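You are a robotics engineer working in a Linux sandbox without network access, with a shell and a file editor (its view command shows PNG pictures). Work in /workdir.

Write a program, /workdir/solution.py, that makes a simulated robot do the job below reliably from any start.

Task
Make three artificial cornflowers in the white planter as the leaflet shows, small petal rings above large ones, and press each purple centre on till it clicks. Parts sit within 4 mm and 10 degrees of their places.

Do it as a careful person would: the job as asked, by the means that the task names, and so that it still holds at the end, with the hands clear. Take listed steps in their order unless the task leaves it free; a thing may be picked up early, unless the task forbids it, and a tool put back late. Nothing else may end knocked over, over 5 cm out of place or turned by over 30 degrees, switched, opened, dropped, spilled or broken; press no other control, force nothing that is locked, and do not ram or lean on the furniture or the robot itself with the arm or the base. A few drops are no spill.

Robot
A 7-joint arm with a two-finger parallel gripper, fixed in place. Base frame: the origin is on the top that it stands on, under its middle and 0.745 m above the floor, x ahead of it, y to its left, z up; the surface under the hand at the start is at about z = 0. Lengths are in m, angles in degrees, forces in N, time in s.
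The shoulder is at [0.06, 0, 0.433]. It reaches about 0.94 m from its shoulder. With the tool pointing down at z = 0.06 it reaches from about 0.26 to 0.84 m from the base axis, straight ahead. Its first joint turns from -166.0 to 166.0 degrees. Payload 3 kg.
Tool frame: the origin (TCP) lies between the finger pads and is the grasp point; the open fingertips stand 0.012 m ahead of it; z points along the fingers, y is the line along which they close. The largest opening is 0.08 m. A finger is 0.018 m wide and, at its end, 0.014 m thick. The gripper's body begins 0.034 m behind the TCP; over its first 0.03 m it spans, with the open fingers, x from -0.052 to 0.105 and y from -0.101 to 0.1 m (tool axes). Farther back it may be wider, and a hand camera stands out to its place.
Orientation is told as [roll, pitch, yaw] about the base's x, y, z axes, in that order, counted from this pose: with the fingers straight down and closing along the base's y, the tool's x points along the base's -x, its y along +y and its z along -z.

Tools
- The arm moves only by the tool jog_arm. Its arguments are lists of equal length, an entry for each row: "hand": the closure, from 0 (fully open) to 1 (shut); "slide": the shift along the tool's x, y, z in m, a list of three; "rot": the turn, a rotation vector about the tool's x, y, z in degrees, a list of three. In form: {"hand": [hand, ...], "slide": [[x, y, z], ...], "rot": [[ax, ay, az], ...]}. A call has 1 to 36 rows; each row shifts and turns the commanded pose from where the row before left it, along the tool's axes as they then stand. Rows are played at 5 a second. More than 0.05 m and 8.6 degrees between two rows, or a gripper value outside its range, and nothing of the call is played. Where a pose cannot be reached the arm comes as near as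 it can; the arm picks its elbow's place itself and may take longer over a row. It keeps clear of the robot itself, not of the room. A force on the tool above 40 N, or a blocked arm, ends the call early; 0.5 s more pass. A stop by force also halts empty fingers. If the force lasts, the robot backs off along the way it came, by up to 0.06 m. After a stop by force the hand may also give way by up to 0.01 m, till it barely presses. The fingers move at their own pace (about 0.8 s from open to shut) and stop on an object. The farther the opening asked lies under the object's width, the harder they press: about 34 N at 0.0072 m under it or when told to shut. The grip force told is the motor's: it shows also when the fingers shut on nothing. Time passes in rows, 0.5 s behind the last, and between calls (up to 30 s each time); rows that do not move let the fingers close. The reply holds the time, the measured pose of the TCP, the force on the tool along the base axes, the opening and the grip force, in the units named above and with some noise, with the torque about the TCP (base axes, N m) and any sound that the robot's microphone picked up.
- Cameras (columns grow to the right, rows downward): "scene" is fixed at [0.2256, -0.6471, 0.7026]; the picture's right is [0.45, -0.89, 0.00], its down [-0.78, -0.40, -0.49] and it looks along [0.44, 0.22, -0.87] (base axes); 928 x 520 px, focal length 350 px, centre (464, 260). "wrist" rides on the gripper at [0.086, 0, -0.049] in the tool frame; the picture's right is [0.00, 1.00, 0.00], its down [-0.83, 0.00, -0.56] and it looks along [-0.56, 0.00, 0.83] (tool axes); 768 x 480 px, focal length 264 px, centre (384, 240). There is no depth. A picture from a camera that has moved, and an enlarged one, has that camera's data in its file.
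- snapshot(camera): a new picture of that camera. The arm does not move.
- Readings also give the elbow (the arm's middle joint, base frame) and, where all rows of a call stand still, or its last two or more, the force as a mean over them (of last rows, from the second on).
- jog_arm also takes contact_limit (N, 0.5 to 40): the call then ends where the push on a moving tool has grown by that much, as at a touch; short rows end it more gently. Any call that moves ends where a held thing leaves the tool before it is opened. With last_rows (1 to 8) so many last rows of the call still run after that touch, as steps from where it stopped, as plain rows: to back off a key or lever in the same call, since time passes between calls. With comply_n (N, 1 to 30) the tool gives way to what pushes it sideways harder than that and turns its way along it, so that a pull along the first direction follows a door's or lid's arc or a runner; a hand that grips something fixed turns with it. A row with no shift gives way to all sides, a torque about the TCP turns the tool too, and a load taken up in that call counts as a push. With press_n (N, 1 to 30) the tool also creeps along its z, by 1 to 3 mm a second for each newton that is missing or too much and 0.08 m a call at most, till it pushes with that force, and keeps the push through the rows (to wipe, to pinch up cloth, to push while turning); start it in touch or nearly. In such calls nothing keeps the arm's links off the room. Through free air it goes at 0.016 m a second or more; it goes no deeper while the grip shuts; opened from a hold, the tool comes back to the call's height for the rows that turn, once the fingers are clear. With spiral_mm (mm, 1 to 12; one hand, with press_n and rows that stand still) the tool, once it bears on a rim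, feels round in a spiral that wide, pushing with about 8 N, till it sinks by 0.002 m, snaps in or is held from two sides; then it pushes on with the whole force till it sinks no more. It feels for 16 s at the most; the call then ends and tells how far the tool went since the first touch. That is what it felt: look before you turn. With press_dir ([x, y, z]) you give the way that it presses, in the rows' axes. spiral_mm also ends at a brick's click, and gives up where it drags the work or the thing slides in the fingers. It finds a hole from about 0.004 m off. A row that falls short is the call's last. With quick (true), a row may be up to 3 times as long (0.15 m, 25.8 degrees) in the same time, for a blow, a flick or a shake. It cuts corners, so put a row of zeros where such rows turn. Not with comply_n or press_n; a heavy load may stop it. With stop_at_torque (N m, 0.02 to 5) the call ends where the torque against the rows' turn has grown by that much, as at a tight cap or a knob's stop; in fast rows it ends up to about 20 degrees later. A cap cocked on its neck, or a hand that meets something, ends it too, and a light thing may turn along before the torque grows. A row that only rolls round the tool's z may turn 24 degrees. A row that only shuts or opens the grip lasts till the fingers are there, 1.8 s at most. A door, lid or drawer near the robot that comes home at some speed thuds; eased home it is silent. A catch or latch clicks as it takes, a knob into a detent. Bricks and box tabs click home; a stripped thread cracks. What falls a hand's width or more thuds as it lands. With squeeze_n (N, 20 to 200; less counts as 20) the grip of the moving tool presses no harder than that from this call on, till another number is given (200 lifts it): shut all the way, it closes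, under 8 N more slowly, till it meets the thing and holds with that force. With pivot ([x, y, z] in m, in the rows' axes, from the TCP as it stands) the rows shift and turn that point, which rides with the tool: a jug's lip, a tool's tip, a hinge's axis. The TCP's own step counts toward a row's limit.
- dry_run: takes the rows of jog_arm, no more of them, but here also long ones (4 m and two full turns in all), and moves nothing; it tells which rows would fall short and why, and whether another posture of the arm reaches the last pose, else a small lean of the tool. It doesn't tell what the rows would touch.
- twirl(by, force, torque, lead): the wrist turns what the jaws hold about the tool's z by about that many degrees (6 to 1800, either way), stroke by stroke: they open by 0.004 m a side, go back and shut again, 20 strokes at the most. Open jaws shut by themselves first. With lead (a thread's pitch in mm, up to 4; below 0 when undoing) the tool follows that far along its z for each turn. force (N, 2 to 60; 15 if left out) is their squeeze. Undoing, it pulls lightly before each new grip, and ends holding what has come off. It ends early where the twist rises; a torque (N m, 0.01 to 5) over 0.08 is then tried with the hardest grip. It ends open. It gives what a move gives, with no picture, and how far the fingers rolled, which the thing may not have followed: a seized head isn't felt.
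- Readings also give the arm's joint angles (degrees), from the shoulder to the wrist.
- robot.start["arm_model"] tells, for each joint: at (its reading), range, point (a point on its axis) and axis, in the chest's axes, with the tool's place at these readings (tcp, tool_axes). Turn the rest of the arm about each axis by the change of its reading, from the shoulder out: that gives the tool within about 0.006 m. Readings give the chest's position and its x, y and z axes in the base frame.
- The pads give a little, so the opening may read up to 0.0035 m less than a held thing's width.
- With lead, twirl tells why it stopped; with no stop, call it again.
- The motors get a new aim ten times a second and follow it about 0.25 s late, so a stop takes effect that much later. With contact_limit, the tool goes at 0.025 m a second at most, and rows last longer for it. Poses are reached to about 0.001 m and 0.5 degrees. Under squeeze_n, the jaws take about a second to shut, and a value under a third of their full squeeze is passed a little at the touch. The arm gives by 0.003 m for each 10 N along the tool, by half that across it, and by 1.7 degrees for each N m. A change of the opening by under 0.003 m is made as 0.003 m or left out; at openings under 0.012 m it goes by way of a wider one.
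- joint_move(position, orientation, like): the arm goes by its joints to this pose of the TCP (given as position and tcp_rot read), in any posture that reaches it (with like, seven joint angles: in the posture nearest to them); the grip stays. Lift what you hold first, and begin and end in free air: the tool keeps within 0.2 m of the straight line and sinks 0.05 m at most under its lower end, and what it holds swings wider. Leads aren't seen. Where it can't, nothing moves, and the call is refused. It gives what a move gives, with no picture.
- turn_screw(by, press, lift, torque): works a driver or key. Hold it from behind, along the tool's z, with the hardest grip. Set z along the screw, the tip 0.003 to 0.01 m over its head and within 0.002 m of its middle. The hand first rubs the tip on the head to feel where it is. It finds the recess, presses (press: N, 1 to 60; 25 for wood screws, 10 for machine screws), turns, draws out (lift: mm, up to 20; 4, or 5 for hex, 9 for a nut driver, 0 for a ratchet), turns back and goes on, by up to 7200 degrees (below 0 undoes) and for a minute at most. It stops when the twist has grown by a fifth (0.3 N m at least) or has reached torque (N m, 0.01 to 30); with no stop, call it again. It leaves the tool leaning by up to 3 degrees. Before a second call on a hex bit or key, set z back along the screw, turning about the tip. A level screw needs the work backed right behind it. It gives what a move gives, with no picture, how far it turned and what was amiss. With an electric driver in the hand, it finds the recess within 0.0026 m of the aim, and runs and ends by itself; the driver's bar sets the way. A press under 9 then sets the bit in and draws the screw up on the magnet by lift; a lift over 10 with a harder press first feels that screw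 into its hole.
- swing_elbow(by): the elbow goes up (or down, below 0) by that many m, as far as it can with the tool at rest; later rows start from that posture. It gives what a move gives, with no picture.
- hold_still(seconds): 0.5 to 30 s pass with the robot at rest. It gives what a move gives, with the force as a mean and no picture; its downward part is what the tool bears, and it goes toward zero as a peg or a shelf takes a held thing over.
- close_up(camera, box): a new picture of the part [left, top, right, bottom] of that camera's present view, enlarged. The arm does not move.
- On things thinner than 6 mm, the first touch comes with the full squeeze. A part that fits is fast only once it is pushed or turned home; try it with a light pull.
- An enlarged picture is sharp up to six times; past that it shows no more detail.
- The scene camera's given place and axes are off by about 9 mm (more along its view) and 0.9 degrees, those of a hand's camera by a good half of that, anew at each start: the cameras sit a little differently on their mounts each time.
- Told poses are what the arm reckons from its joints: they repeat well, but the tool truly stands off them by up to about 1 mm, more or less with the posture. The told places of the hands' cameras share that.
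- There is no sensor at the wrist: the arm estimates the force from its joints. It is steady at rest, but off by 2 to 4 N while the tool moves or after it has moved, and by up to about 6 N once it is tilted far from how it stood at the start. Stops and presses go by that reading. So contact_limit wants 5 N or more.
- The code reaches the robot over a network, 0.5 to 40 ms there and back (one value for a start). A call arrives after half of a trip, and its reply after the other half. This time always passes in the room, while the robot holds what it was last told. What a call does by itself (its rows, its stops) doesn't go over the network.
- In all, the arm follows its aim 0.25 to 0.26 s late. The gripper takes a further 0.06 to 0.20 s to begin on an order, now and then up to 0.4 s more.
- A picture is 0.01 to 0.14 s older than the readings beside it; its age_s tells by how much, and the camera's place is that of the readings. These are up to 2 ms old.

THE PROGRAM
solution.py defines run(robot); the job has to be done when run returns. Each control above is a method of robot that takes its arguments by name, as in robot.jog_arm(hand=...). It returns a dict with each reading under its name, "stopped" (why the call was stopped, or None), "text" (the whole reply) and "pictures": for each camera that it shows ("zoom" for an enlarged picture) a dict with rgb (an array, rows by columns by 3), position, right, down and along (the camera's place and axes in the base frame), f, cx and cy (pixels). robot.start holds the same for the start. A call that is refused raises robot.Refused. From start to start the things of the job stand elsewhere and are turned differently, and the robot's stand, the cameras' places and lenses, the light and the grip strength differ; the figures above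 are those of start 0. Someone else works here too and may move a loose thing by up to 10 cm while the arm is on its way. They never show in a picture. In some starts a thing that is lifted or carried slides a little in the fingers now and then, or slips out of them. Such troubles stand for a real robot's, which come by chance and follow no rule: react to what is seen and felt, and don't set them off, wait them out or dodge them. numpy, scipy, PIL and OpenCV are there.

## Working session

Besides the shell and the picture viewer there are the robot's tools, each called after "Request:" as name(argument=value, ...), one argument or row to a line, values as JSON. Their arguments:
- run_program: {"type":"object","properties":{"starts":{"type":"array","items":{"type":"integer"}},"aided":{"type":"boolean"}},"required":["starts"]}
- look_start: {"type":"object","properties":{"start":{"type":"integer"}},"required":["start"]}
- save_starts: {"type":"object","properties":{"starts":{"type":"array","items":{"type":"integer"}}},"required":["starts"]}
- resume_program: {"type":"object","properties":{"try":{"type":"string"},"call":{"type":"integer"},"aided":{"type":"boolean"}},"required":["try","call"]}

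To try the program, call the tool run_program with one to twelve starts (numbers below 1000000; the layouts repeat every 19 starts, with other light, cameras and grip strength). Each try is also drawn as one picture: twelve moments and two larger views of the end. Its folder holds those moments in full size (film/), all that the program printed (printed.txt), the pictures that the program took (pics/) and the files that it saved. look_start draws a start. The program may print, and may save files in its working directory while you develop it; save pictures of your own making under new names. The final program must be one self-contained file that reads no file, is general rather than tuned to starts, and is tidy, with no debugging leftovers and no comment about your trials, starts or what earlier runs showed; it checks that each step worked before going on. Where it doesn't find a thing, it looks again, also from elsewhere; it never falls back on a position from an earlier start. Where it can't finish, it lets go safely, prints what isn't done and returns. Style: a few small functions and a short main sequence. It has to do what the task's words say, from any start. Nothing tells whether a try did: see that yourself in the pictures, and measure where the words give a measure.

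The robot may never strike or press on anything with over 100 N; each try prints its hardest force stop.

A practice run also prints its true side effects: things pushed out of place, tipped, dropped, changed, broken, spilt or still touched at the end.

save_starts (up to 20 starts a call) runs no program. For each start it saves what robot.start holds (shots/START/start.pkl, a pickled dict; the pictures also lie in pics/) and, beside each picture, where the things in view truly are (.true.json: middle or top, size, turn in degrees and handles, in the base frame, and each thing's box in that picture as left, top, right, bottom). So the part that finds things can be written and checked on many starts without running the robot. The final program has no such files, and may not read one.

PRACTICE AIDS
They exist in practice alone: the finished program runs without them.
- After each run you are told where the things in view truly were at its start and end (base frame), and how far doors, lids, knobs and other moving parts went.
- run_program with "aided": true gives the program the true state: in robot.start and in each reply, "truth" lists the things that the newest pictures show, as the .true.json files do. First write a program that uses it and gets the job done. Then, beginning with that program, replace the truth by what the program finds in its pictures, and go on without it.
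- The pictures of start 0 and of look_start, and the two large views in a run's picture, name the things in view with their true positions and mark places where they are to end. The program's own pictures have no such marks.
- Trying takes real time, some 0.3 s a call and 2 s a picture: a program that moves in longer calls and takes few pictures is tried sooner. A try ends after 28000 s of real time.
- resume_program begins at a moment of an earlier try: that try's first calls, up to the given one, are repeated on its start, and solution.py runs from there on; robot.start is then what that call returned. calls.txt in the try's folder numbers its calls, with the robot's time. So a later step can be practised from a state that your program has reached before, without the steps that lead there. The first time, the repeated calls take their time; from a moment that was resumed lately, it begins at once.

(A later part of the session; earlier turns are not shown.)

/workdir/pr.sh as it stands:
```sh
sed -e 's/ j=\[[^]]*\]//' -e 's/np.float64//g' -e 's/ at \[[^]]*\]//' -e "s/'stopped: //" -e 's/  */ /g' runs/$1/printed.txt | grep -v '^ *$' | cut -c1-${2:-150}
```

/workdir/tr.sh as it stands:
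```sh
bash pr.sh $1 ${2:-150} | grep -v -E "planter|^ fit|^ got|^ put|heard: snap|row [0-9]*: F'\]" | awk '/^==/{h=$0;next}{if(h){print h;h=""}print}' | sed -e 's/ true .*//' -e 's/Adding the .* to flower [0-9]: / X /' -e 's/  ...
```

Request:
run_program(
  starts=[54,55,56,57,58,59,60,61,62,63,64,65],
  aided=true,
)

```text
start 54: the simulator could not run this start; take another

start 55: the program ran to its end; ended at 1439 s after 991 calls; force stops 0; side effects: none; picture: runs/024_start55/film.png
truly, at the start (base frame, m): flower planter middle [0.423, -0.349, 0.029], turned -5.0 degrees; short flower stem middle [0.143, -0.216, 0.073], turned 0.0 degrees; leaf pair middle [0.087, -0.286, 0.024], turned 8.0 degrees; flower cup middle [0.069, -0.406, 0.033], turned 0.0 degrees; large blue petal ring middle [0.766, -0.252, 0.015], turned 0.0 degrees; small blue petal ring middle [0.629, -0.34, 0.016], turned 0.0 degrees; long flower stem middle [0.215, -0.218, 0.091], turned 0.0 degrees; leaf pair middle [0.199, -0.285, 0.024], turned -6.0 degrees; flower cup middle [0.144, -0.406, 0.033], turned 0.0 degrees; large yellow petal ring middle [0.656, -0.252, 0.015], turned 0.0 degrees; small yellow petal ring middle [0.781, -0.34, 0.016], turned 0.0 degrees; short flower stem middle [0.068, -0.216, 0.073], turned 0.0 degrees; leaf pair middle [0.143, -0.341, 0.024], turned 3.0 degrees; flower cup middle [0.219, -0.405, 0.033], turned 0.0 degrees; pink bud ring middle [0.705, -0.36, 0.02], turned 0.0 degrees; flower centre middle [0.63, -0.435, 0.017], turned 0.0 degrees
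truly, at the end (base frame, m): flower planter middle [0.423, -0.349, 0.029], turned -5.0 degrees; short flower stem middle [0.515, -0.357, 0.085], turned 41.0 degrees; leaf pair middle [0.515, -0.357, 0.096], turned 30.0 degrees; flower cup middle [0.515, -0.356, 0.162], turned 70.0 degrees; large blue petal ring middle [0.331, -0.342, 0.168], turned -86.0 degrees; small blue petal ring middle [0.331, -0.341, 0.178], turned -179.0 degrees; long flower stem middle [0.423, -0.349, 0.103], turned -5.0 degrees; leaf pair middle [0.331, -0.341, 0.096], turned 20.0 degrees; flower cup middle [0.423, -0.349, 0.197], turned 23.0 degrees; large yellow petal ring middle [0.422, -0.349, 0.203], turned -79.0 degrees; small yellow petal ring middle [0.422, -0.349, 0.213], turned -3.0 degrees; short flower stem middle [0.331, -0.341, 0.085], turned -28.0 degrees; leaf pair middle [0.423, -0.349, 0.118], turned -19.0 degrees; flower cup middle [0.331, -0.341, 0.162], turned 10.0 degrees; pink bud ring middle [0.516, -0.356, 0.173], turned 29.0 degrees; flower centre middle [0.331, -0.341, 0.188], turned -19.0 degrees

   ! t=1339.5 p=[0.5152, -0.3543, 0.2098] r=[-0.4, -0.1, 29.9] j=[-37, 24, 0, 122, 0, 34, -68] w=0.0 ['stopped in row 11: F']
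   ! t=1346.8 p=[0.5153, -0.3555, 0.2097] r=[-0.3, -0.2, 29.9] j=[-38, 24, 0, 122, 0, 34, -68] w=0.0 ['stopped in row 14: F']
   ! t=1354.6 p=[0.5157, -0.3553, 0.2084] r=[0.3, -0.1, 30.4] j=[-38, 24, 0, 121, 1, 35, -69] w=0.0 ['heard: snap', 'stopped in row 17: F']
  fit centre [192, 193] at [ 0.3321 -0.341   0.1806] d=[-0.7  0.2  1.3] tilt=0.8 s=0.55 c=0.70
  straight 0
  fit centre [194, 195] at [ 0.4237 -0.3486  0.2144] d=[-0.8 -0.   0.1] tilt=0.8 s=0.48 c=0.39
  straight 1
  fit centre [196, 197] at [ 0.5155 -0.3529  0.1794] d=[-1.   3.   0.1] tilt=1.1 s=0.58 c=0.60
Checking flower 3: a flower was leaning.
  planter [[0.3328, -0.3413, 0.0545], [0.4246, -0.3486, 0.0545], [0.5163, -0.356, 0.0545]] [-0.0017 -0.0012 -0.0119 -0.0007 -0.0019 -0.0051]
  fit centre [200, 201] at [ 0.5167 -0.3559  0.1796] d=[0.4 0.1 0.2] tilt=1.0 s=0.57 c=0.57
  straight 2
mem 362

start 56: the program ran to its end; ended at 1046 s after 703 calls; force stops 0; side effects: none; picture: runs/024_start56/film.png
truly, at the start (base frame, m): flower planter middle [0.411, -0.304, 0.029], turned 5.0 degrees; short flower stem middle [0.136, -0.25, 0.073], turned -1.0 degrees; leaf pair middle [0.079, -0.319, 0.024], turned 7.0 degrees; flower cup middle [0.058, -0.438, 0.033], turned -1.0 degrees; large blue petal ring middle [0.759, -0.271, 0.015], turned -3.0 degrees; small blue petal ring middle [0.617, -0.351, 0.016], turned -3.0 degrees; long flower stem middle [0.209, -0.253, 0.091], turned -1.0 degrees; leaf pair middle [0.191, -0.32, 0.024], turned -7.0 degrees; flower cup middle [0.133, -0.439, 0.033], turned -1.0 degrees; large yellow petal ring middle [0.649, -0.264, 0.015], turned -3.0 degrees; small yellow petal ring middle [0.769, -0.359, 0.016], turned -3.0 degrees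; short flower stem middle [0.061, -0.248, 0.073], turned -1.0 degrees; leaf pair middle [0.134, -0.374, 0.024], turned 2.0 degrees; flower cup middle [0.208, -0.441, 0.033], turned -1.0 degrees; pink bud ring middle [0.692, -0.375, 0.02], turned -3.0 degrees; flower centre middle [0.613, -0.446, 0.017], turned -3.0 degrees
truly, at the end (base frame, m): flower planter middle [0.411, -0.301, 0.029], turned 5.0 degrees; short flower stem middle [0.502, -0.294, 0.085], turned 32.0 degrees; leaf pair middle [0.079, -0.319, 0.024], turned 7.0 degrees; flower cup middle [0.058, -0.438, 0.033], turned -1.0 degrees; large blue petal ring middle [0.759, -0.27, 0.015], turned -3.0 degrees; small blue petal ring middle [0.618, -0.351, 0.016], turned -3.0 degrees; long flower stem middle [0.41, -0.301, 0.103], turned 16.0 degrees; leaf pair middle [0.191, -0.321, 0.024], turned -7.0 degrees; flower cup middle [0.133, -0.44, 0.033], turned -1.0 degrees; large yellow petal ring middle [0.649, -0.264, 0.015], turned -3.0 degrees; small yellow petal ring middle [0.769, -0.359, 0.016], turned -3.0 degrees; short flower stem middle [0.539, -0.46, 0.008], turned -86.0 degrees; leaf pair middle [0.134, -0.375, 0.024], turned 2.0 degrees; flower cup middle [0.208, -0.441, 0.033], turned -1.0 degrees; pink bud ring middle [0.693, -0.375, 0.02], turned -3.0 degrees; flower centre middle [0.613, -0.446, 0.017], turned -3.0 degrees
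1.9] tilt=0.7 s=0.02 c=0.00
  survey 8s 15 missing [] []
  fit short stem [217, 218] at [ 0.5553 -0.4634  0.0089] d=[ 0.1 -8.7  1. ] tilt=0.5 s=0.11 c=0.04
  lying 13s short stem 130 [219, 220, 221, 222, 223, 224] mid=[ 0.5389 -0.4614  0.0092] tilt=86 s=0.78 true [([0.502, -0.294, 0.085], 0), ([0.539, -0.46, 0.008], 86)]
Adding the short stem to flower 1: a pose is out of reach.
  planter [[0.3189, -0.3091, 0.0554], [0.4106, -0.3018, 0.0554], [0.5023, -0.2944, 0.0554]] [ 0.0003 -0.0104 -0.0065  0.0102  0.002   0.0049]
  fit stem tip [227, 228] at [ 0.3187 -0.3046  0.1523] d=[-0.2  4.4  1.3] tilt=0.4 s=0.01 c=0.00
  lying 14s short stem 405 [247, 248, 249, 250, 251, 252] mid=[ 0.539  -0.4615  0.0092] tilt=86 s=0.86 true [([0.502, -0.294, 0.085], 0), ([0.539, -0.46, 0.008], 86)]
  survey 30s 16 missing [] [('short stem', [0.474, -0.462, 0.005])]
Adding the short stem to flower 1: there is no room for the hand.
Not done: Adding the short stem to flower 1, and what depends on it.
mem 371

start 57: the program ran to its end; ended at 1395 s after 971 calls; force stops 0; side effects: none; picture: runs/024_start57/film.png
truly, at the start (base frame, m): flower planter middle [0.416, -0.319, 0.029], turned -26.0 degrees; short flower stem middle [0.138, -0.255, 0.073], turned -1.0 degrees; leaf pair middle [0.08, -0.324, 0.024], turned 7.0 degrees; flower cup middle [0.059, -0.443, 0.033], turned -1.0 degrees; large blue petal ring middle [0.766, -0.252, 0.015], turned 0.0 degrees; small blue petal ring middle [0.629, -0.34, 0.016], turned 0.0 degrees; long flower stem middle [0.21, -0.259, 0.091], turned -1.0 degrees; leaf pair middle [0.192, -0.326, 0.024], turned -7.0 degrees; flower cup middle [0.134, -0.445, 0.033], turned -1.0 degrees; large yellow petal ring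 middle [0.656, -0.252, 0.015], turned 0.0 degrees; small yellow petal ring middle [0.781, -0.34, 0.016], turned 0.0 degrees; short flower stem middle [0.063, -0.253, 0.073], turned -1.0 degrees; leaf pair middle [0.135, -0.38, 0.024], turned 2.0 degrees; flower cup middle [0.209, -0.446, 0.033], turned -1.0 degrees; pink bud ring middle [0.705, -0.36, 0.02], turned 0.0 degrees; flower centre middle [0.63, -0.435, 0.017], turned 0.0 degrees
truly, at the end (base frame, m): flower planter middle [0.416, -0.319, 0.029], turned -26.0 degrees; short flower stem middle [0.499, -0.36, 0.085], turned 31.0 degrees; leaf pair middle [0.499, -0.359, 0.096], turned 9.0 degrees; flower cup middle [0.5, -0.36, 0.162], turned 49.0 degrees; large blue petal ring middle [0.334, -0.279, 0.168], turned -64.0 degrees; small blue petal ring middle [0.333, -0.279, 0.178], turned -174.0 degrees; long flower stem middle [0.416, -0.319, 0.103], turned 18.0 degrees; leaf pair middle [0.333, -0.278, 0.096], turned 0.0 degrees; flower cup middle [0.417, -0.319, 0.197], turned 48.0 degrees; large yellow petal ring middle [0.417, -0.32, 0.203], turned -65.0 degrees; small yellow petal ring middle [0.417, -0.319, 0.213], turned -9.0 degrees; short flower stem middle [0.333, -0.279, 0.085], turned -42.0 degrees; leaf pair middle [0.416, -0.319, 0.118], turned -41.0 degrees; flower cup middle [0.333, -0.279, 0.162], turned 35.0 degrees; pink bud ring middle [0.5, -0.36, 0.173], turned -10.0 degrees; flower centre middle [0.333, -0.279, 0.188], turned -6.0 degrees
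1, 91, 26, 84, -15] w=0.0255 
  fit centre [184, 185] at [ 0.4983 -0.36    0.1814] d=[-0.6  0.2  2.1] tilt=3.2 s=0.67 c=0.88
   ! t=1306.5 p=[0.4997, -0.3611, 0.2095] r=[-0.1, -0.1, -0.1] j=[-39, 23, 0, 124, 0, 33, -40] w=0.0 ['stopped in row 10: F']
   ! t=1313.2 p=[0.4999, -0.3606, 0.2086] r=[-0.1, -0.4, 0.0] j=[-39, 23, 0, 124, 1, 33, -40] w=0.0 ['heard: snap', 'stopped in row 12: F']
  fit centre [192, 193] at [ 0.3323 -0.2764  0.1793] d=[-2.4  2.3  0.1] tilt=2.9 s=0.68 c=0.75
Checking flower 1: a flower was leaning.
  planter [[0.3335, -0.2795, 0.0545], [0.4161, -0.32, 0.0545], [0.4987, -0.3604, 0.0545]] [ 0.0013 -0.0009  0.0016  0.0014  0.0111  0.0007]
  fit centre [196, 197] at [ 0.3329 -0.2797  0.1796] d=[-0.4 -0.4  0.4] tilt=0.7 s=0.66 c=0.74
  straight 0
  fit centre [198, 199] at [ 0.4162 -0.3201  0.2144] d=[ 0.1 -0.1  0.2] tilt=0.6 s=0.56 c=0.45
  straight 1
  fit centre [200, 201] at [ 0.4995 -0.3606  0.1789] d=[ 0.8  0.2 -0.4] tilt=0.8 s=0.64 c=0.68
  straight 2
mem 364

start 58: the program ran to its end; ended at 1388 s after 959 calls; force stops 0; side effects: none; picture: runs/024_start58/film.png
truly, at the start (base frame, m): flower planter middle [0.415, -0.299, 0.029], turned -23.0 degrees; short flower stem middle [0.136, -0.261, 0.073], turned 0.0 degrees; leaf pair middle [0.08, -0.331, 0.024], turned 8.0 degrees; flower cup middle [0.062, -0.452, 0.033], turned 0.0 degrees; large blue petal ring middle [0.758, -0.247, 0.015], turned 1.0 degrees; small blue petal ring middle [0.623, -0.337, 0.016], turned 1.0 degrees; long flower stem middle [0.209, -0.263, 0.091], turned 0.0 degrees; leaf pair middle [0.192, -0.331, 0.024], turned -6.0 degrees; flower cup middle [0.137, -0.451, 0.033], turned 0.0 degrees; large yellow petal ring middle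 [0.648, -0.249, 0.015], turned 1.0 degrees; small yellow petal ring middle [0.775, -0.334, 0.016], turned 1.0 degrees; short flower stem middle [0.061, -0.262, 0.073], turned 0.0 degrees; leaf pair middle [0.137, -0.386, 0.024], turned 3.0 degrees; flower cup middle [0.212, -0.45, 0.033], turned 0.0 degrees; pink bud ring middle [0.7, -0.356, 0.02], turned 1.0 degrees; flower centre middle [0.626, -0.432, 0.017], turned 1.0 degrees
truly, at the end (base frame, m): flower planter middle [0.415, -0.299, 0.029], turned -23.0 degrees; short flower stem middle [0.499, -0.335, 0.085], turned 38.0 degrees; leaf pair middle [0.499, -0.336, 0.096], turned 12.0 degrees; flower cup middle [0.499, -0.336, 0.162], turned 52.0 degrees; large blue petal ring middle [0.33, -0.264, 0.168], turned -75.0 degrees; small blue petal ring middle [0.331, -0.263, 0.178], turned -143.0 degrees; long flower stem middle [0.415, -0.299, 0.103], turned 19.0 degrees; leaf pair middle [0.33, -0.263, 0.096], turned 2.0 degrees; flower cup middle [0.415, -0.299, 0.197], turned 52.0 degrees; large yellow petal ring middle [0.415, -0.3, 0.203], turned -67.0 degrees; small yellow petal ring middle [0.414, -0.298, 0.213], turned -16.0 degrees; short flower stem middle [0.33, -0.263, 0.085], turned -35.0 degrees; leaf pair middle [0.414, -0.299, 0.118], turned -38.0 degrees; flower cup middle [0.33, -0.263, 0.162], turned 22.0 degrees; pink bud ring middle [0.5, -0.336, 0.173], turned -9.0 degrees; flower centre middle [0.33, -0.263, 0.188], turned -2.0 degrees
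-0.3424, 0.2235] r=[0.4, 25.1, -37.8] j=[-2, 41, -41, 100, 25, 76, -16] w=0.0255 
  fit centre [184, 185] at [ 0.4996 -0.3357  0.1799] d=[ 0.6 -0.   0.9] tilt=1.4 s=0.65 c=0.84
   ! t=1318.9 p=[0.5004, -0.3362, 0.2094] r=[-0.2, -0.2, 14.6] j=[-37, 21, 0, 127, 0, 32, -52] w=0.0 ['stopped in row 8: F']
   ! t=1325.4 p=[0.5011, -0.3369, 0.209] r=[0.0, -0.6, 15.1] j=[-37, 21, 0, 127, 1, 32, -53] w=0.0 ['stopped in row 12: F']
   ! t=1332.4 p=[0.5021, -0.3362, 0.209] r=[0.1, -0.2, 15.1] j=[-37, 22, 0, 126, 1, 32, -53] w=0.0 ['stopped in row 14: F']
   ! t=1340.0 p=[0.5023, -0.3384, 0.2071] r=[-0.5, -0.3, 15.2] j=[-37, 22, 0, 126, 0, 31, -53] w=0.0 ['heard: snap']
  fit centre [192, 193] at [ 0.3297 -0.2635  0.1789] d=[-0.   0.4 -0.1] tilt=0.4 s=0.63 c=0.71
  straight 0
  fit centre [194, 195] at [ 0.4142 -0.2994  0.2142] d=[-0.3  0.2  0.2] tilt=0.4 s=0.54 c=0.37
  straight 1
  fit centre [196, 197] at [ 0.4986 -0.3362  0.179 ] d=[-0.2 -0.8  0. ] tilt=0.3 s=0.61 c=0.64
  straight 2
mem 365

start 59: the program ran to its end; ended at 1434 s after 995 calls; force stops 0; side effects: none; picture: runs/024_start59/film.png
truly, at the start (base frame, m): flower planter middle [0.413, -0.325, 0.029], turned -9.0 degrees; short flower stem middle [0.136, -0.235, 0.073], turned -2.0 degrees; leaf pair middle [0.078, -0.303, 0.024], turned 6.0 degrees; flower cup middle [0.054, -0.422, 0.033], turned -2.0 degrees; large blue petal ring middle [0.757, -0.252, 0.015], turned 3.0 degrees; small blue petal ring middle [0.625, -0.346, 0.016], turned 3.0 degrees; long flower stem middle [0.209, -0.24, 0.091], turned -2.0 degrees; leaf pair middle [0.19, -0.307, 0.024], turned -8.0 degrees; flower cup middle [0.129, -0.425, 0.033], turned -2.0 degrees; large yellow petal ring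 middle [0.648, -0.257, 0.015], turned 3.0 degrees; small yellow petal ring middle [0.777, -0.339, 0.016], turned 3.0 degrees; short flower stem middle [0.061, -0.232, 0.073], turned -2.0 degrees; leaf pair middle [0.132, -0.36, 0.024], turned 1.0 degrees; flower cup middle [0.204, -0.428, 0.033], turned -2.0 degrees; pink bud ring middle [0.702, -0.363, 0.02], turned 3.0 degrees; flower centre middle [0.63, -0.441, 0.017], turned 3.0 degrees
truly, at the end (base frame, m): flower planter middle [0.413, -0.325, 0.029], turned -9.0 degrees; short flower stem middle [0.504, -0.339, 0.085], turned 36.0 degrees; leaf pair middle [0.504, -0.339, 0.096], turned 27.0 degrees; flower cup middle [0.504, -0.339, 0.162], turned 67.0 degrees; large blue petal ring middle [0.322, -0.311, 0.168], turned -74.0 degrees; small blue petal ring middle [0.321, -0.311, 0.178], turned -137.0 degrees; long flower stem middle [0.413, -0.325, 0.103], turned 6.0 degrees; leaf pair middle [0.321, -0.31, 0.096], turned 16.0 degrees; flower cup middle [0.412, -0.325, 0.197], turned 31.0 degrees; large yellow petal ring middle [0.413, -0.325, 0.203], turned -63.0 degrees; small yellow petal ring middle [0.412, -0.325, 0.213], turned -10.0 degrees; short flower stem middle [0.322, -0.311, 0.085], turned -33.0 degrees; leaf pair middle [0.413, -0.325, 0.118], turned -24.0 degrees; flower cup middle [0.321, -0.311, 0.162], turned 14.0 degrees; pink bud ring middle [0.504, -0.34, 0.173], turned 8.0 degrees; flower centre middle [0.321, -0.311, 0.188], turned -11.0 degrees
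439, 0.2083] r=[-0.4, -0.2, 30.0] j=[-36, 23, -1, 124, 1, 32, -68] w=0.0 ['heard: snap', 'stopped in row 16: F']
  fit centre [192, 193] at [ 0.3223 -0.3109  0.1801] d=[-0.1 -0.2  0.8] tilt=0.3 s=0.60 c=0.61
  straight 0
  fit centre [194, 195] at [ 0.4133 -0.3247  0.2146] d=[-0.1  0.2  0.3] tilt=0.7 s=0.47 c=0.31
  straight 1
  fit centre [196, 197] at [ 0.5048 -0.3424  0.1798] d=[ 1.1 -3.3  0.5] tilt=0.7 s=0.59 c=0.68
Checking flower 3: a flower was leaning.
  planter [[0.3225, -0.3107, 0.0545], [0.4134, -0.3248, 0.0545], [0.5043, -0.339, 0.0545]] [-0.0028  0.0052  0.0042 -0.0043 -0.0032 -0.0042]
  fit centre [200, 201] at [ 0.503  -0.3408  0.1797] d=[-1.  -2.   0.4] tilt=1.6 s=0.58 c=0.65
Checking flower 3: a flower was leaning.
  planter [[0.3225, -0.3107, 0.0545], [0.4134, -0.3248, 0.0545], [0.5043, -0.339, 0.0545]] [-0.0028  0.0052  0.0042 -0.0043 -0.0032 -0.0042]
  fit centre [204, 205] at [ 0.5045 -0.3393  0.1798] d=[ 0.3 -0.2  0.5] tilt=1.0 s=0.57 c=0.63
  straight 2
mem 364

start 60: the program ran to its end; ended at 1345 s after 937 calls; force stops 0; side effects: none; picture: runs/024_start60/film.png
truly, at the start (base frame, m): flower planter middle [0.43, -0.326, 0.029], turned 3.0 degrees; short flower stem middle [0.142, -0.252, 0.073], turned 3.0 degrees; leaf pair middle [0.09, -0.325, 0.024], turned 11.0 degrees; flower cup middle [0.078, -0.446, 0.033], turned 3.0 degrees; large blue petal ring middle [0.766, -0.252, 0.015], turned 0.0 degrees; small blue petal ring middle [0.629, -0.34, 0.016], turned 0.0 degrees; long flower stem middle [0.215, -0.25, 0.091], turned 3.0 degrees; leaf pair middle [0.202, -0.318, 0.024], turned -3.0 degrees; flower cup middle [0.153, -0.441, 0.033], turned 3.0 degrees; large yellow petal ring middle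 [0.656, -0.252, 0.015], turned 0.0 degrees; small yellow petal ring middle [0.781, -0.34, 0.016], turned 0.0 degrees; short flower stem middle [0.067, -0.256, 0.073], turned 3.0 degrees; leaf pair middle [0.149, -0.376, 0.024], turned 6.0 degrees; flower cup middle [0.228, -0.437, 0.033], turned 3.0 degrees; pink bud ring middle [0.705, -0.36, 0.02], turned 0.0 degrees; flower centre middle [0.63, -0.435, 0.017], turned 0.0 degrees
truly, at the end (base frame, m): flower planter middle [0.43, -0.326, 0.029], turned 3.0 degrees; short flower stem middle [0.521, -0.322, 0.085], turned 33.0 degrees; leaf pair middle [0.521, -0.322, 0.096], turned 39.0 degrees; flower cup middle [0.521, -0.322, 0.162], turned 81.0 degrees; large blue petal ring middle [0.337, -0.331, 0.168], turned -94.0 degrees; small blue petal ring middle [0.337, -0.33, 0.178], turned 138.0 degrees; long flower stem middle [0.429, -0.326, 0.103], turned 24.0 degrees; leaf pair middle [0.337, -0.331, 0.096], turned 28.0 degrees; flower cup middle [0.429, -0.325, 0.197], turned 44.0 degrees; large yellow petal ring middle [0.429, -0.326, 0.203], turned -63.0 degrees; small yellow petal ring middle [0.429, -0.325, 0.213], turned -17.0 degrees; short flower stem middle [0.337, -0.33, 0.085], turned -7.0 degrees; leaf pair middle [0.429, -0.326, 0.118], turned -12.0 degrees; flower cup middle [0.337, -0.33, 0.162], turned 2.0 degrees; pink bud ring middle [0.521, -0.322, 0.173], turned 31.0 degrees; flower centre middle [0.337, -0.33, 0.188], turned -18.0 degrees
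.2 s=0.64 c=0.42
  fit centre [182] at [ 0.5206 -0.3212  0.1983] d=[ 0.2  0.  -1.2] tilt=1.8 s=0.56 c=0.55
  fit centre [183] at [ 0.5206 -0.3206  0.1813] d=[ 0.2 -0.1 -0.7] tilt=1.0 s=0.51 c=0.42
  put 1s t=1272.5 p=[0.5333, -0.3278, 0.2239] r=[-0.3, 24.4, -27.2] j=[-1, 41, -39, 99, 21, 74, -21] w=0.0254 
  fit centre [184, 185] at [ 0.5213 -0.3205  0.1812] d=[0.5 0.1 1.4] tilt=1.4 s=0.58 c=0.62
   ! t=1289.7 p=[0.5217, -0.3216, 0.2098] r=[-0.2, -0.2, 30.1] j=[-35, 22, 0, 125, 0, 33, -65] w=0.0 ['stopped in row 10: F']
   ! t=1296.8 p=[0.5227, -0.3217, 0.2085] r=[-0.2, -0.2, 30.1] j=[-35, 22, 0, 125, 0, 32, -65] w=0.0 ['heard: snap', 'stopped in row 14: F']
  fit centre [192, 193] at [ 0.3368 -0.3295  0.1806] d=[-0.3  0.4  0.8] tilt=0.4 s=0.53 c=0.42
  straight 0
  fit centre [194, 195] at [ 0.4286 -0.3249  0.2152] d=[-0.3  0.4  0.5] tilt=0.3 s=0.58 c=0.45
  straight 1
  fit centre [196, 197] at [ 0.5203 -0.3217  0.1808] d=[-0.5 -1.   1. ] tilt=0.9 s=0.56 c=0.56
  straight 2
mem 363

start 61: the program ran to its end; ended at 1367 s after 939 calls; force stops 0; side effects: none; picture: runs/024_start61/film.png
truly, at the start (base frame, m): flower planter middle [0.418, -0.303, 0.029], turned 7.0 degrees; short flower stem middle [0.13, -0.257, 0.073], turned 2.0 degrees; leaf pair middle [0.077, -0.329, 0.024], turned 10.0 degrees; flower cup middle [0.063, -0.45, 0.033], turned 2.0 degrees; large blue petal ring middle [0.763, -0.242, 0.015], turned 4.0 degrees; small blue petal ring middle [0.632, -0.338, 0.016], turned 4.0 degrees; long flower stem middle [0.203, -0.256, 0.091], turned 2.0 degrees; leaf pair middle [0.189, -0.325, 0.024], turned -4.0 degrees; flower cup middle [0.138, -0.447, 0.033], turned 2.0 degrees; large yellow petal ring middle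 [0.653, -0.249, 0.015], turned 4.0 degrees; small yellow petal ring middle [0.783, -0.329, 0.016], turned 4.0 degrees; short flower stem middle [0.055, -0.26, 0.073], turned 2.0 degrees; leaf pair middle [0.135, -0.382, 0.024], turned 5.0 degrees; flower cup middle [0.213, -0.444, 0.033], turned 2.0 degrees; pink bud ring middle [0.709, -0.354, 0.02], turned 4.0 degrees; flower centre middle [0.638, -0.433, 0.017], turned 4.0 degrees
truly, at the end (base frame, m): flower planter middle [0.418, -0.303, 0.029], turned 7.0 degrees; short flower stem middle [0.509, -0.291, 0.085], turned 38.0 degrees; leaf pair middle [0.509, -0.291, 0.096], turned 43.0 degrees; flower cup middle [0.509, -0.291, 0.162], turned 82.0 degrees; large blue petal ring middle [0.327, -0.314, 0.168], turned -103.0 degrees; small blue petal ring middle [0.327, -0.313, 0.178], turned 169.0 degrees; long flower stem middle [0.418, -0.303, 0.103], turned 31.0 degrees; leaf pair middle [0.327, -0.314, 0.096], turned 32.0 degrees; flower cup middle [0.418, -0.303, 0.197], turned 52.0 degrees; large yellow petal ring middle [0.418, -0.304, 0.203], turned -54.0 degrees; small yellow petal ring middle [0.418, -0.303, 0.213], turned -17.0 degrees; short flower stem middle [0.327, -0.314, 0.085], turned -5.0 degrees; leaf pair middle [0.418, -0.302, 0.118], turned -9.0 degrees; flower cup middle [0.327, -0.314, 0.162], turned 27.0 degrees; pink bud ring middle [0.51, -0.291, 0.173], turned 26.0 degrees; flower centre middle [0.327, -0.314, 0.188], turned -18.0 degrees
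=0.66 c=0.45
  fit centre [182] at [ 0.5099 -0.29    0.1997] d=[ 0.5 -0.   0.1] tilt=1.3 s=0.58 c=0.61
  fit centre [183] at [ 0.5098 -0.2907  0.1826] d=[ 0.1 -0.1 -0.2] tilt=0.8 s=0.56 c=0.57
  put 2s t=1292.8 p=[0.5197, -0.2996, 0.2211] r=[0.4, 29.5, -38.1] j=[-2, 40, -37, 100, 23, 79, -11] w=0.0252 
  fit centre [184, 185] at [ 0.5097 -0.2904  0.182 ] d=[-0.1  0.3  2.5] tilt=1.0 s=0.66 c=0.87
   ! t=1311.1 p=[0.5109, -0.2913, 0.2098] r=[0.2, 0.1, 44.9] j=[-33, 19, 0, 130, 0, 31, -78] w=0.0004 ['stopped in row 10: F']
   ! t=1318.2 p=[0.5103, -0.2913, 0.2084] r=[-0.2, -0.3, 45.4] j=[-33, 19, 0, 130, 0, 30, -78] w=0.0004 ['heard: snap', 'stopped in row 14: F']
  fit centre [192, 193] at [ 0.3274 -0.3127  0.179 ] d=[ 0.3  0.7 -0.5] tilt=0.6 s=0.62 c=0.66
  straight 0
  fit centre [194, 195] at [ 0.4185 -0.3026  0.2148] d=[-0.1 -0.5  0.4] tilt=0.7 s=0.54 c=0.43
  straight 1
  fit centre [196, 197] at [ 0.5098 -0.2901  0.1799] d=[0.  0.6 0.4] tilt=1.1 s=0.59 c=0.68
  straight 2
mem 365

start 62: the program ran to its end; ended at 1528 s after 1048 calls; force stops 0; side effects: none; picture: runs/024_start62/film.png
truly, at the start (base frame, m): flower planter middle [0.418, -0.302, 0.029], turned 2.0 degrees; short flower stem middle [0.14, -0.226, 0.073], turned -5.0 degrees; leaf pair middle [0.079, -0.291, 0.024], turned 3.0 degrees; flower cup middle [0.05, -0.409, 0.033], turned -5.0 degrees; large blue petal ring middle [0.765, -0.248, 0.015], turned -2.0 degrees; small blue petal ring middle [0.625, -0.331, 0.016], turned -2.0 degrees; long flower stem middle [0.213, -0.234, 0.091], turned -5.0 degrees; leaf pair middle [0.19, -0.3, 0.024], turned -11.0 degrees; flower cup middle [0.125, -0.415, 0.033], turned -5.0 degrees; large yellow petal ring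 middle [0.655, -0.244, 0.015], turned -2.0 degrees; small yellow petal ring middle [0.777, -0.337, 0.016], turned -2.0 degrees; short flower stem middle [0.066, -0.22, 0.073], turned -5.0 degrees; leaf pair middle [0.13, -0.351, 0.024], turned -2.0 degrees; flower cup middle [0.2, -0.421, 0.033], turned -5.0 degrees; pink bud ring middle [0.701, -0.354, 0.02], turned -2.0 degrees; flower centre middle [0.623, -0.426, 0.017], turned -2.0 degrees
truly, at the end (base frame, m): flower planter middle [0.418, -0.302, 0.029], turned 2.0 degrees; short flower stem middle [0.51, -0.299, 0.085], turned 38.0 degrees; leaf pair middle [0.51, -0.299, 0.096], turned 37.0 degrees; flower cup middle [0.51, -0.299, 0.162], turned 74.0 degrees; large blue petal ring middle [0.326, -0.306, 0.168], turned -80.0 degrees; small blue petal ring middle [0.326, -0.305, 0.178], turned 135.0 degrees; long flower stem middle [0.418, -0.302, 0.103], turned 10.0 degrees; leaf pair middle [0.326, -0.305, 0.096], turned 28.0 degrees; flower cup middle [0.418, -0.302, 0.197], turned 30.0 degrees; large yellow petal ring middle [0.419, -0.303, 0.203], turned -71.0 degrees; small yellow petal ring middle [0.418, -0.301, 0.213], turned -20.0 degrees; short flower stem middle [0.326, -0.305, 0.085], turned -12.0 degrees; leaf pair middle [0.418, -0.302, 0.118], turned -13.0 degrees; flower cup middle [0.326, -0.305, 0.162], turned 21.0 degrees; pink bud ring middle [0.51, -0.3, 0.173], turned 9.0 degrees; flower centre middle [0.326, -0.305, 0.188], turned -6.0 degrees
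 t=1427.7 p=[0.5135, -0.3006, 0.2094] r=[0.0, -0.4, 29.9] j=[-33, 20, 0, 129, 1, 31, -64] w=0.0 ['stopped in row 11: F']
   ! t=1434.9 p=[0.5138, -0.2996, 0.2093] r=[-0.3, -0.1, 30.0] j=[-33, 20, -1, 129, 0, 31, -64] w=0.0 ['stopped in row 13: F']
   ! t=1442.1 p=[0.5154, -0.3012, 0.2082] r=[-0.5, -0.3, 30.0] j=[-33, 20, 0, 129, 0, 30, -64] w=0.0 ['heard: snap', 'stopped in row 17: F']
  fit centre [216, 217] at [ 0.3252 -0.3041  0.179 ] d=[-0.4  0.4 -0. ] tilt=0.4 s=0.60 c=0.65
  straight 0
  fit centre [218, 219] at [ 0.4172 -0.3008  0.2164] d=[-0.3  0.3  2.3] tilt=0.4 s=0.51 c=0.53
  straight 1
  fit centre [220, 221] at [ 0.5092 -0.3009  0.1799] d=[-0.4 -3.2  0.9] tilt=0.9 s=0.60 c=0.77
Checking flower 3: a flower was leaning.
  planter [[0.3256, -0.3045, 0.0543], [0.4175, -0.3011, 0.0543], [0.5095, -0.2977, 0.0543]] [-0.0035 -0.005   0.0019 -0.0023  0.0043 -0.0015]
  fit centre [224, 225] at [ 0.5092 -0.2986  0.1801] d=[-0.3 -0.9  1. ] tilt=1.4 s=0.59 c=0.76
  straight 2
mem 364

start 63: the program ran to its end; ended at 1466 s after 1016 calls; force stops 0; side effects: none; picture: runs/024_start63/film.png
truly, at the start (base frame, m): flower planter middle [0.417, -0.307, 0.029], turned 19.0 degrees; short flower stem middle [0.135, -0.23, 0.073], turned 0.0 degrees; leaf pair middle [0.079, -0.299, 0.024], turned 8.0 degrees; flower cup middle [0.059, -0.419, 0.033], turned 0.0 degrees; large blue petal ring middle [0.763, -0.249, 0.015], turned -1.0 degrees; small blue petal ring middle [0.625, -0.335, 0.016], turned -1.0 degrees; long flower stem middle [0.208, -0.233, 0.091], turned 0.0 degrees; leaf pair middle [0.191, -0.3, 0.024], turned -6.0 degrees; flower cup middle [0.134, -0.42, 0.033], turned 0.0 degrees; large yellow petal ring middle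 [0.653, -0.248, 0.015], turned -1.0 degrees; small yellow petal ring middle [0.777, -0.337, 0.016], turned -1.0 degrees; short flower stem middle [0.06, -0.229, 0.073], turned 0.0 degrees; leaf pair middle [0.135, -0.355, 0.024], turned 3.0 degrees; flower cup middle [0.209, -0.42, 0.033], turned 0.0 degrees; pink bud ring middle [0.701, -0.356, 0.02], turned -1.0 degrees; flower centre middle [0.625, -0.43, 0.017], turned -1.0 degrees
truly, at the end (base frame, m): flower planter middle [0.417, -0.307, 0.029], turned 19.0 degrees; short flower stem middle [0.504, -0.277, 0.085], turned 28.0 degrees; leaf pair middle [0.504, -0.277, 0.096], turned 54.0 degrees; flower cup middle [0.504, -0.276, 0.162], turned 35.0 degrees; large blue petal ring middle [0.33, -0.339, 0.168], turned -95.0 degrees; small blue petal ring middle [0.33, -0.338, 0.178], turned -156.0 degrees; long flower stem middle [0.417, -0.307, 0.103], turned 5.0 degrees; leaf pair middle [0.33, -0.338, 0.096], turned 44.0 degrees; flower cup middle [0.417, -0.307, 0.197], turned 49.0 degrees; large yellow petal ring middle [0.417, -0.308, 0.203], turned -55.0 degrees; small yellow petal ring middle [0.417, -0.307, 0.213], turned -14.0 degrees; short flower stem middle [0.33, -0.337, 0.085], turned -4.0 degrees; leaf pair middle [0.417, -0.308, 0.118], turned 4.0 degrees; flower cup middle [0.33, -0.338, 0.162], turned 22.0 degrees; pink bud ring middle [0.504, -0.277, 0.173], turned -25.0 degrees; flower centre middle [0.33, -0.338, 0.188], turned -14.0 degrees
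2781  0.1817] d=[ 0.1 -0.1 -0.1] tilt=0.3 s=0.59 c=0.65
  put 2s t=1383.9 p=[0.5164, -0.2828, 0.2207] r=[-0.2, 29.5, -25.8] j=[7, 40, -43, 104, 22, 77, -21] w=0.0253 
  fit centre [208, 209] at [ 0.504  -0.2775  0.182 ] d=[-0.5  0.3  2.7] tilt=0.5 s=0.68 c=0.89
   ! t=1401.6 p=[0.5048, -0.2772, 0.2094] r=[-0.2, 0.0, -14.8] j=[-30, 18, -2, 133, 0, 30, -17] w=0.0005 ['stopped in row 11: F']
   ! t=1408.6 p=[0.5047, -0.2789, 0.2093] r=[-0.2, 0.1, -14.8] j=[-30, 18, -2, 132, 0, 30, -18] w=0.0005 ['stopped in row 13: F']
   ! t=1416.2 p=[0.5052, -0.2786, 0.2083] r=[0.0, -0.2, -14.8] j=[-30, 18, -1, 132, 1, 29, -18] w=0.0005 ['heard: snap', 'stopped in row 16: F']
  fit centre [216, 217] at [ 0.3307 -0.3386  0.1798] d=[-0.2  0.   0.5] tilt=0.4 s=0.63 c=0.68
  straight 0
  fit centre [218, 219] at [ 0.4176 -0.3078  0.2144] d=[-0.   0.3  0. ] tilt=0.7 s=0.54 c=0.39
  straight 1
  fit centre [220, 221] at [ 0.5038 -0.2764  0.1786] d=[-0.3  1.4 -0.7] tilt=0.0 s=0.61 c=0.59
  straight 2
mem 363

start 64: the program ran to its end; ended at 1350 s after 924 calls; force stops 0; side effects: none; picture: runs/024_start64/film.png
truly, at the start (base frame, m): flower planter middle [0.432, -0.325, 0.029], turned -1.0 degrees; short flower stem middle [0.149, -0.218, 0.073], turned 1.0 degrees; leaf pair middle [0.094, -0.289, 0.024], turned 9.0 degrees; flower cup middle [0.076, -0.409, 0.033], turned 1.0 degrees; large blue petal ring middle [0.766, -0.252, 0.015], turned 0.0 degrees; small blue petal ring middle [0.629, -0.34, 0.016], turned 0.0 degrees; long flower stem middle [0.222, -0.22, 0.091], turned 1.0 degrees; leaf pair middle [0.206, -0.288, 0.024], turned -5.0 degrees; flower cup middle [0.151, -0.408, 0.033], turned 1.0 degrees; large yellow petal ring middle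 [0.656, -0.252, 0.015], turned 0.0 degrees; small yellow petal ring middle [0.781, -0.34, 0.016], turned 0.0 degrees; short flower stem middle [0.074, -0.219, 0.073], turned 1.0 degrees; leaf pair middle [0.151, -0.343, 0.024], turned 4.0 degrees; flower cup middle [0.226, -0.407, 0.033], turned 1.0 degrees; pink bud ring middle [0.705, -0.36, 0.02], turned 0.0 degrees; flower centre middle [0.63, -0.435, 0.017], turned 0.0 degrees
truly, at the end (base frame, m): flower planter middle [0.432, -0.325, 0.029], turned -1.0 degrees; short flower stem middle [0.524, -0.326, 0.085], turned 45.0 degrees; leaf pair middle [0.524, -0.326, 0.096], turned 35.0 degrees; flower cup middle [0.524, -0.327, 0.162], turned 75.0 degrees; large blue petal ring middle [0.339, -0.324, 0.168], turned -80.0 degrees; small blue petal ring middle [0.339, -0.323, 0.178], turned 143.0 degrees; long flower stem middle [0.432, -0.324, 0.103], turned -1.0 degrees; leaf pair middle [0.339, -0.323, 0.096], turned 25.0 degrees; flower cup middle [0.431, -0.324, 0.197], turned 33.0 degrees; large yellow petal ring middle [0.431, -0.325, 0.203], turned -78.0 degrees; small yellow petal ring middle [0.431, -0.324, 0.213], turned -9.0 degrees; short flower stem middle [0.34, -0.323, 0.085], turned -14.0 degrees; leaf pair middle [0.431, -0.325, 0.118], turned -16.0 degrees; flower cup middle [0.339, -0.323, 0.162], turned 14.0 degrees; pink bud ring middle [0.524, -0.327, 0.173], turned 19.0 degrees; flower centre middle [0.339, -0.323, 0.188], turned 6.0 degrees
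1 s=0.61 c=0.43
  fit centre [182] at [ 0.5225 -0.327   0.1977] d=[ 0.3 -0.1 -1.3] tilt=1.4 s=0.63 c=0.70
  fit centre [183] at [ 0.523  -0.3269  0.1812] d=[ 0.1 -0.1 -0.4] tilt=0.9 s=0.61 c=0.71
  put 1s t=1279.0 p=[0.5348, -0.3331, 0.2212] r=[0.0, 25.0, -30.6] j=[-2, 43, -39, 97, 23, 76, -19] w=0.0254 
  fit centre [184, 185] at [ 0.5247 -0.329   0.1806] d=[ 2.2 -2.5  1.1] tilt=3.1 s=0.65 c=0.85
   ! t=1294.6 p=[0.5267, -0.3304, 0.2099] r=[-0.3, 0.2, 30.1] j=[-35, 23, -1, 123, 0, 34, -65] w=0.0 ['stopped in row 9: F']
   ! t=1301.3 p=[0.5265, -0.3302, 0.2087] r=[-0.4, -0.2, 30.1] j=[-35, 24, 0, 123, 0, 33, -66] w=0.0 ['heard: snap', 'stopped in row 13: F']
  fit centre [192, 193] at [ 0.3383 -0.3233  0.1795] d=[-0.3  0.4 -0. ] tilt=2.0 s=0.60 c=0.75
  straight 0
  fit centre [194, 195] at [ 0.4303 -0.3248  0.2147] d=[-0.3  0.3  0.2] tilt=0.4 s=0.54 c=0.38
  straight 1
  fit centre [196, 197] at [ 0.5231 -0.3283  0.1801] d=[ 0.6 -1.8  0.6] tilt=1.4 s=0.60 c=0.75
  straight 2
mem 363

start 65: the program ran to its end; ended at 1378 s after 947 calls; force stops 0; side effects: none; picture: runs/024_start65/film.png
truly, at the start (base frame, m): flower planter middle [0.408, -0.329, 0.029], turned 3.0 degrees; short flower stem middle [0.135, -0.245, 0.073], turned 0.0 degrees; leaf pair middle [0.079, -0.315, 0.024], turned 8.0 degrees; flower cup middle [0.06, -0.435, 0.033], turned 0.0 degrees; large blue petal ring middle [0.75, -0.233, 0.015], turned -1.0 degrees; small blue petal ring middle [0.612, -0.32, 0.016], turned -1.0 degrees; long flower stem middle [0.208, -0.248, 0.091], turned 0.0 degrees; leaf pair middle [0.191, -0.315, 0.024], turned -6.0 degrees; flower cup middle [0.135, -0.435, 0.033], turned 0.0 degrees; large yellow petal ring middle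 [0.64, -0.232, 0.015], turned -1.0 degrees; small yellow petal ring middle [0.764, -0.322, 0.016], turned -1.0 degrees; short flower stem middle [0.06, -0.245, 0.073], turned 0.0 degrees; leaf pair middle [0.135, -0.37, 0.024], turned 3.0 degrees; flower cup middle [0.21, -0.435, 0.033], turned 0.0 degrees; pink bud ring middle [0.689, -0.341, 0.02], turned -1.0 degrees; flower centre middle [0.612, -0.415, 0.017], turned -1.0 degrees
truly, at the end (base frame, m): flower planter middle [0.408, -0.329, 0.029], turned 3.0 degrees; short flower stem middle [0.5, -0.325, 0.085], turned 30.0 degrees; leaf pair middle [0.5, -0.325, 0.096], turned 38.0 degrees; flower cup middle [0.5, -0.325, 0.162], turned 78.0 degrees; large blue petal ring middle [0.315, -0.334, 0.168], turned -159.0 degrees; small blue petal ring middle [0.316, -0.333, 0.178], turned 139.0 degrees; long flower stem middle [0.408, -0.329, 0.103], turned 5.0 degrees; leaf pair middle [0.315, -0.334, 0.096], turned 28.0 degrees; flower cup middle [0.407, -0.329, 0.197], turned 34.0 degrees; large yellow petal ring middle [0.407, -0.33, 0.203], turned -122.0 degrees; small yellow petal ring middle [0.407, -0.33, 0.213], turned -8.0 degrees; short flower stem middle [0.316, -0.334, 0.085], turned -5.0 degrees; leaf pair middle [0.407, -0.329, 0.118], turned -12.0 degrees; flower cup middle [0.316, -0.333, 0.162], turned 3.0 degrees; pink bud ring middle [0.501, -0.325, 0.173], turned 24.0 degrees; flower centre middle [0.316, -0.333, 0.188], turned -22.0 degrees
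=0.4 s=0.63 c=0.44
  fit centre [182] at [ 0.4992 -0.3271  0.1984] d=[ 0.1 -0.   0.4] tilt=0.3 s=0.53 c=0.46
  fit centre [183] at [ 0.4996 -0.3272  0.182 ] d=[-0.2  0.   0.1] tilt=0.3 s=0.55 c=0.46
  put 2s t=1304.1 p=[0.5075, -0.3301, 0.2236] r=[0.2, 17.7, -27.0] j=[-1, 33, -38, 111, 19, 62, -22] w=0.0252 
  fit centre [184, 185] at [ 0.5    -0.3267  0.1812] d=[ 0.4 -0.   2. ] tilt=1.7 s=0.63 c=0.82
   ! t=1321.6 p=[0.5003, -0.3272, 0.2098] r=[-0.2, 0.2, 30.0] j=[-36, 21, -1, 128, 0, 32, -67] w=0.0 ['stopped in row 9: F']
   ! t=1328.5 p=[0.5006, -0.327, 0.2087] r=[0.1, -0.1, 30.0] j=[-36, 21, -1, 128, 1, 32, -67] w=0.0 ['heard: snap', 'stopped in row 13: F']
  fit centre [192, 193] at [ 0.3163 -0.335   0.1792] d=[0.5 0.4 0. ] tilt=0.6 s=0.53 c=0.43
  straight 0
  fit centre [194, 195] at [ 0.4074 -0.3304  0.2141] d=[-0.2  0.6 -0.1] tilt=0.2 s=0.52 c=0.37
  straight 1
  fit centre [196, 197] at [ 0.5    -0.3268  0.1791] d=[ 0.4 -0.2 -0.1] tilt=0.5 s=0.57 c=0.55
  straight 2
mem 364
```

```bash
cd /workdir; for r in runs/024*; do echo "#### $r"; bash tr.sh ${r:5} 170 | grep -v -E "^ straight|^mem|survey [0-9]*s 17 missing \[\] \[\]" | head -30; done
```

```text
#### runs/024_start55
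== 2 centre t=1255.4
Checking flower 3: a flower was leaning.
#### runs/024_start56
== 0 short stem t=219.8
 ! t=255.2 p=[0.2898, -0.413, 0.2108] r=[0.1, -34.3, 80.6] w=0.0002 ['stopped in row 33: the held thing left the tool']
 X the short stem slipped out of the fingers.
 lying 12s short stem 315 mid=[ 0.3551 -0.4274 0.0064] tilt=91 s=0.86
 survey 25s 15 missing [] [('short stem', [0.29, -0.425, 0.007])]
 grab [ 0.306 -0.43 0.014] [ 0. 0. -1.] 0.043
 set down t=396.1 p=[0.4803, -0.461, 0.0377] r=[-0.1, 0.0, 0.2] w=0.0797 
 X the short stem lay awkwardly and had to be moved.
 survey 10s 15 missing [] []
 lying 15s short stem 130 mid=[ 0.5389 -0.4613 0.0092] tilt=86 s=0.78
 X a pose is out of reach.
 survey 10s 15 missing [] []
 lying 14s short stem 130 mid=[ 0.5389 -0.4616 0.0088] tilt=86 s=0.78
 X a pose is out of reach.
 survey 8s 15 missing [] []
 lying 14s short stem 130 mid=[ 0.5389 -0.4616 0.0088] tilt=86 s=0.78
 X a pose is out of reach.
 survey 8s 15 missing [] []
 lying 12s short stem 130 mid=[ 0.5389 -0.4614 0.0091] tilt=86 s=0.78
 X a pose is out of reach.
 survey 8s 15 missing [] []
 lying 13s short stem 130 mid=[ 0.5389 -0.4614 0.0092] tilt=86 s=0.78
 X a pose is out of reach.
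 lying 14s short stem 405 mid=[ 0.539 -0.4615 0.0092] tilt=86 s=0.86
 survey 30s 16 missing [] [('short stem', [0.474, -0.462, 0.005])]
 X there is no room for the hand.
Not done: Adding the short stem to flower 1, and what depends on it.
#### runs/024_start57
== 2 centre t=1224.5
Checking flower 1: a flower was leaning.
#### runs/024_start58
== 2 centre t=1237.5
#### runs/024_start59
== 2 centre t=1222.4
Checking flower 3: a flower was leaning.
Checking flower 3: a flower was leaning.
#### runs/024_start60
 survey 18s 18 missing [] []
== 2 centre t=1206.4
#### runs/024_start61
== 2 centre t=1226.0
#### runs/024_start62
== 2 leaf pair t=433.8
 ! t=466.7 p=[0.2355, -0.293, 0.1385] r=[0.3, -0.7, 15.4] w=0.0 ['heard: thud', 'stopped in row 16: the held thing left the tool']
 X the leaf pair slipped out of the fingers.
 survey 10s 12 missing [] []
== 2 centre t=1342.8
Checking flower 3: a flower was leaning.
#### runs/024_start63
== 1 cup t=588.7
 ! t=617.7 p=[0.1349, -0.4203, 0.0756] r=[0.0, 0.0, -35.5] w=0.0 ['stopped in row 8: the held thing left the tool']
 X the cup slipped out of the fingers.
 survey 8s 10 missing [] []
== 2 centre t=1316.6
#### runs/024_start64
== 2 centre t=1213.1
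#### runs/024_start65
 survey 16s 18 missing [] []
== 2 centre t=1238.0
```

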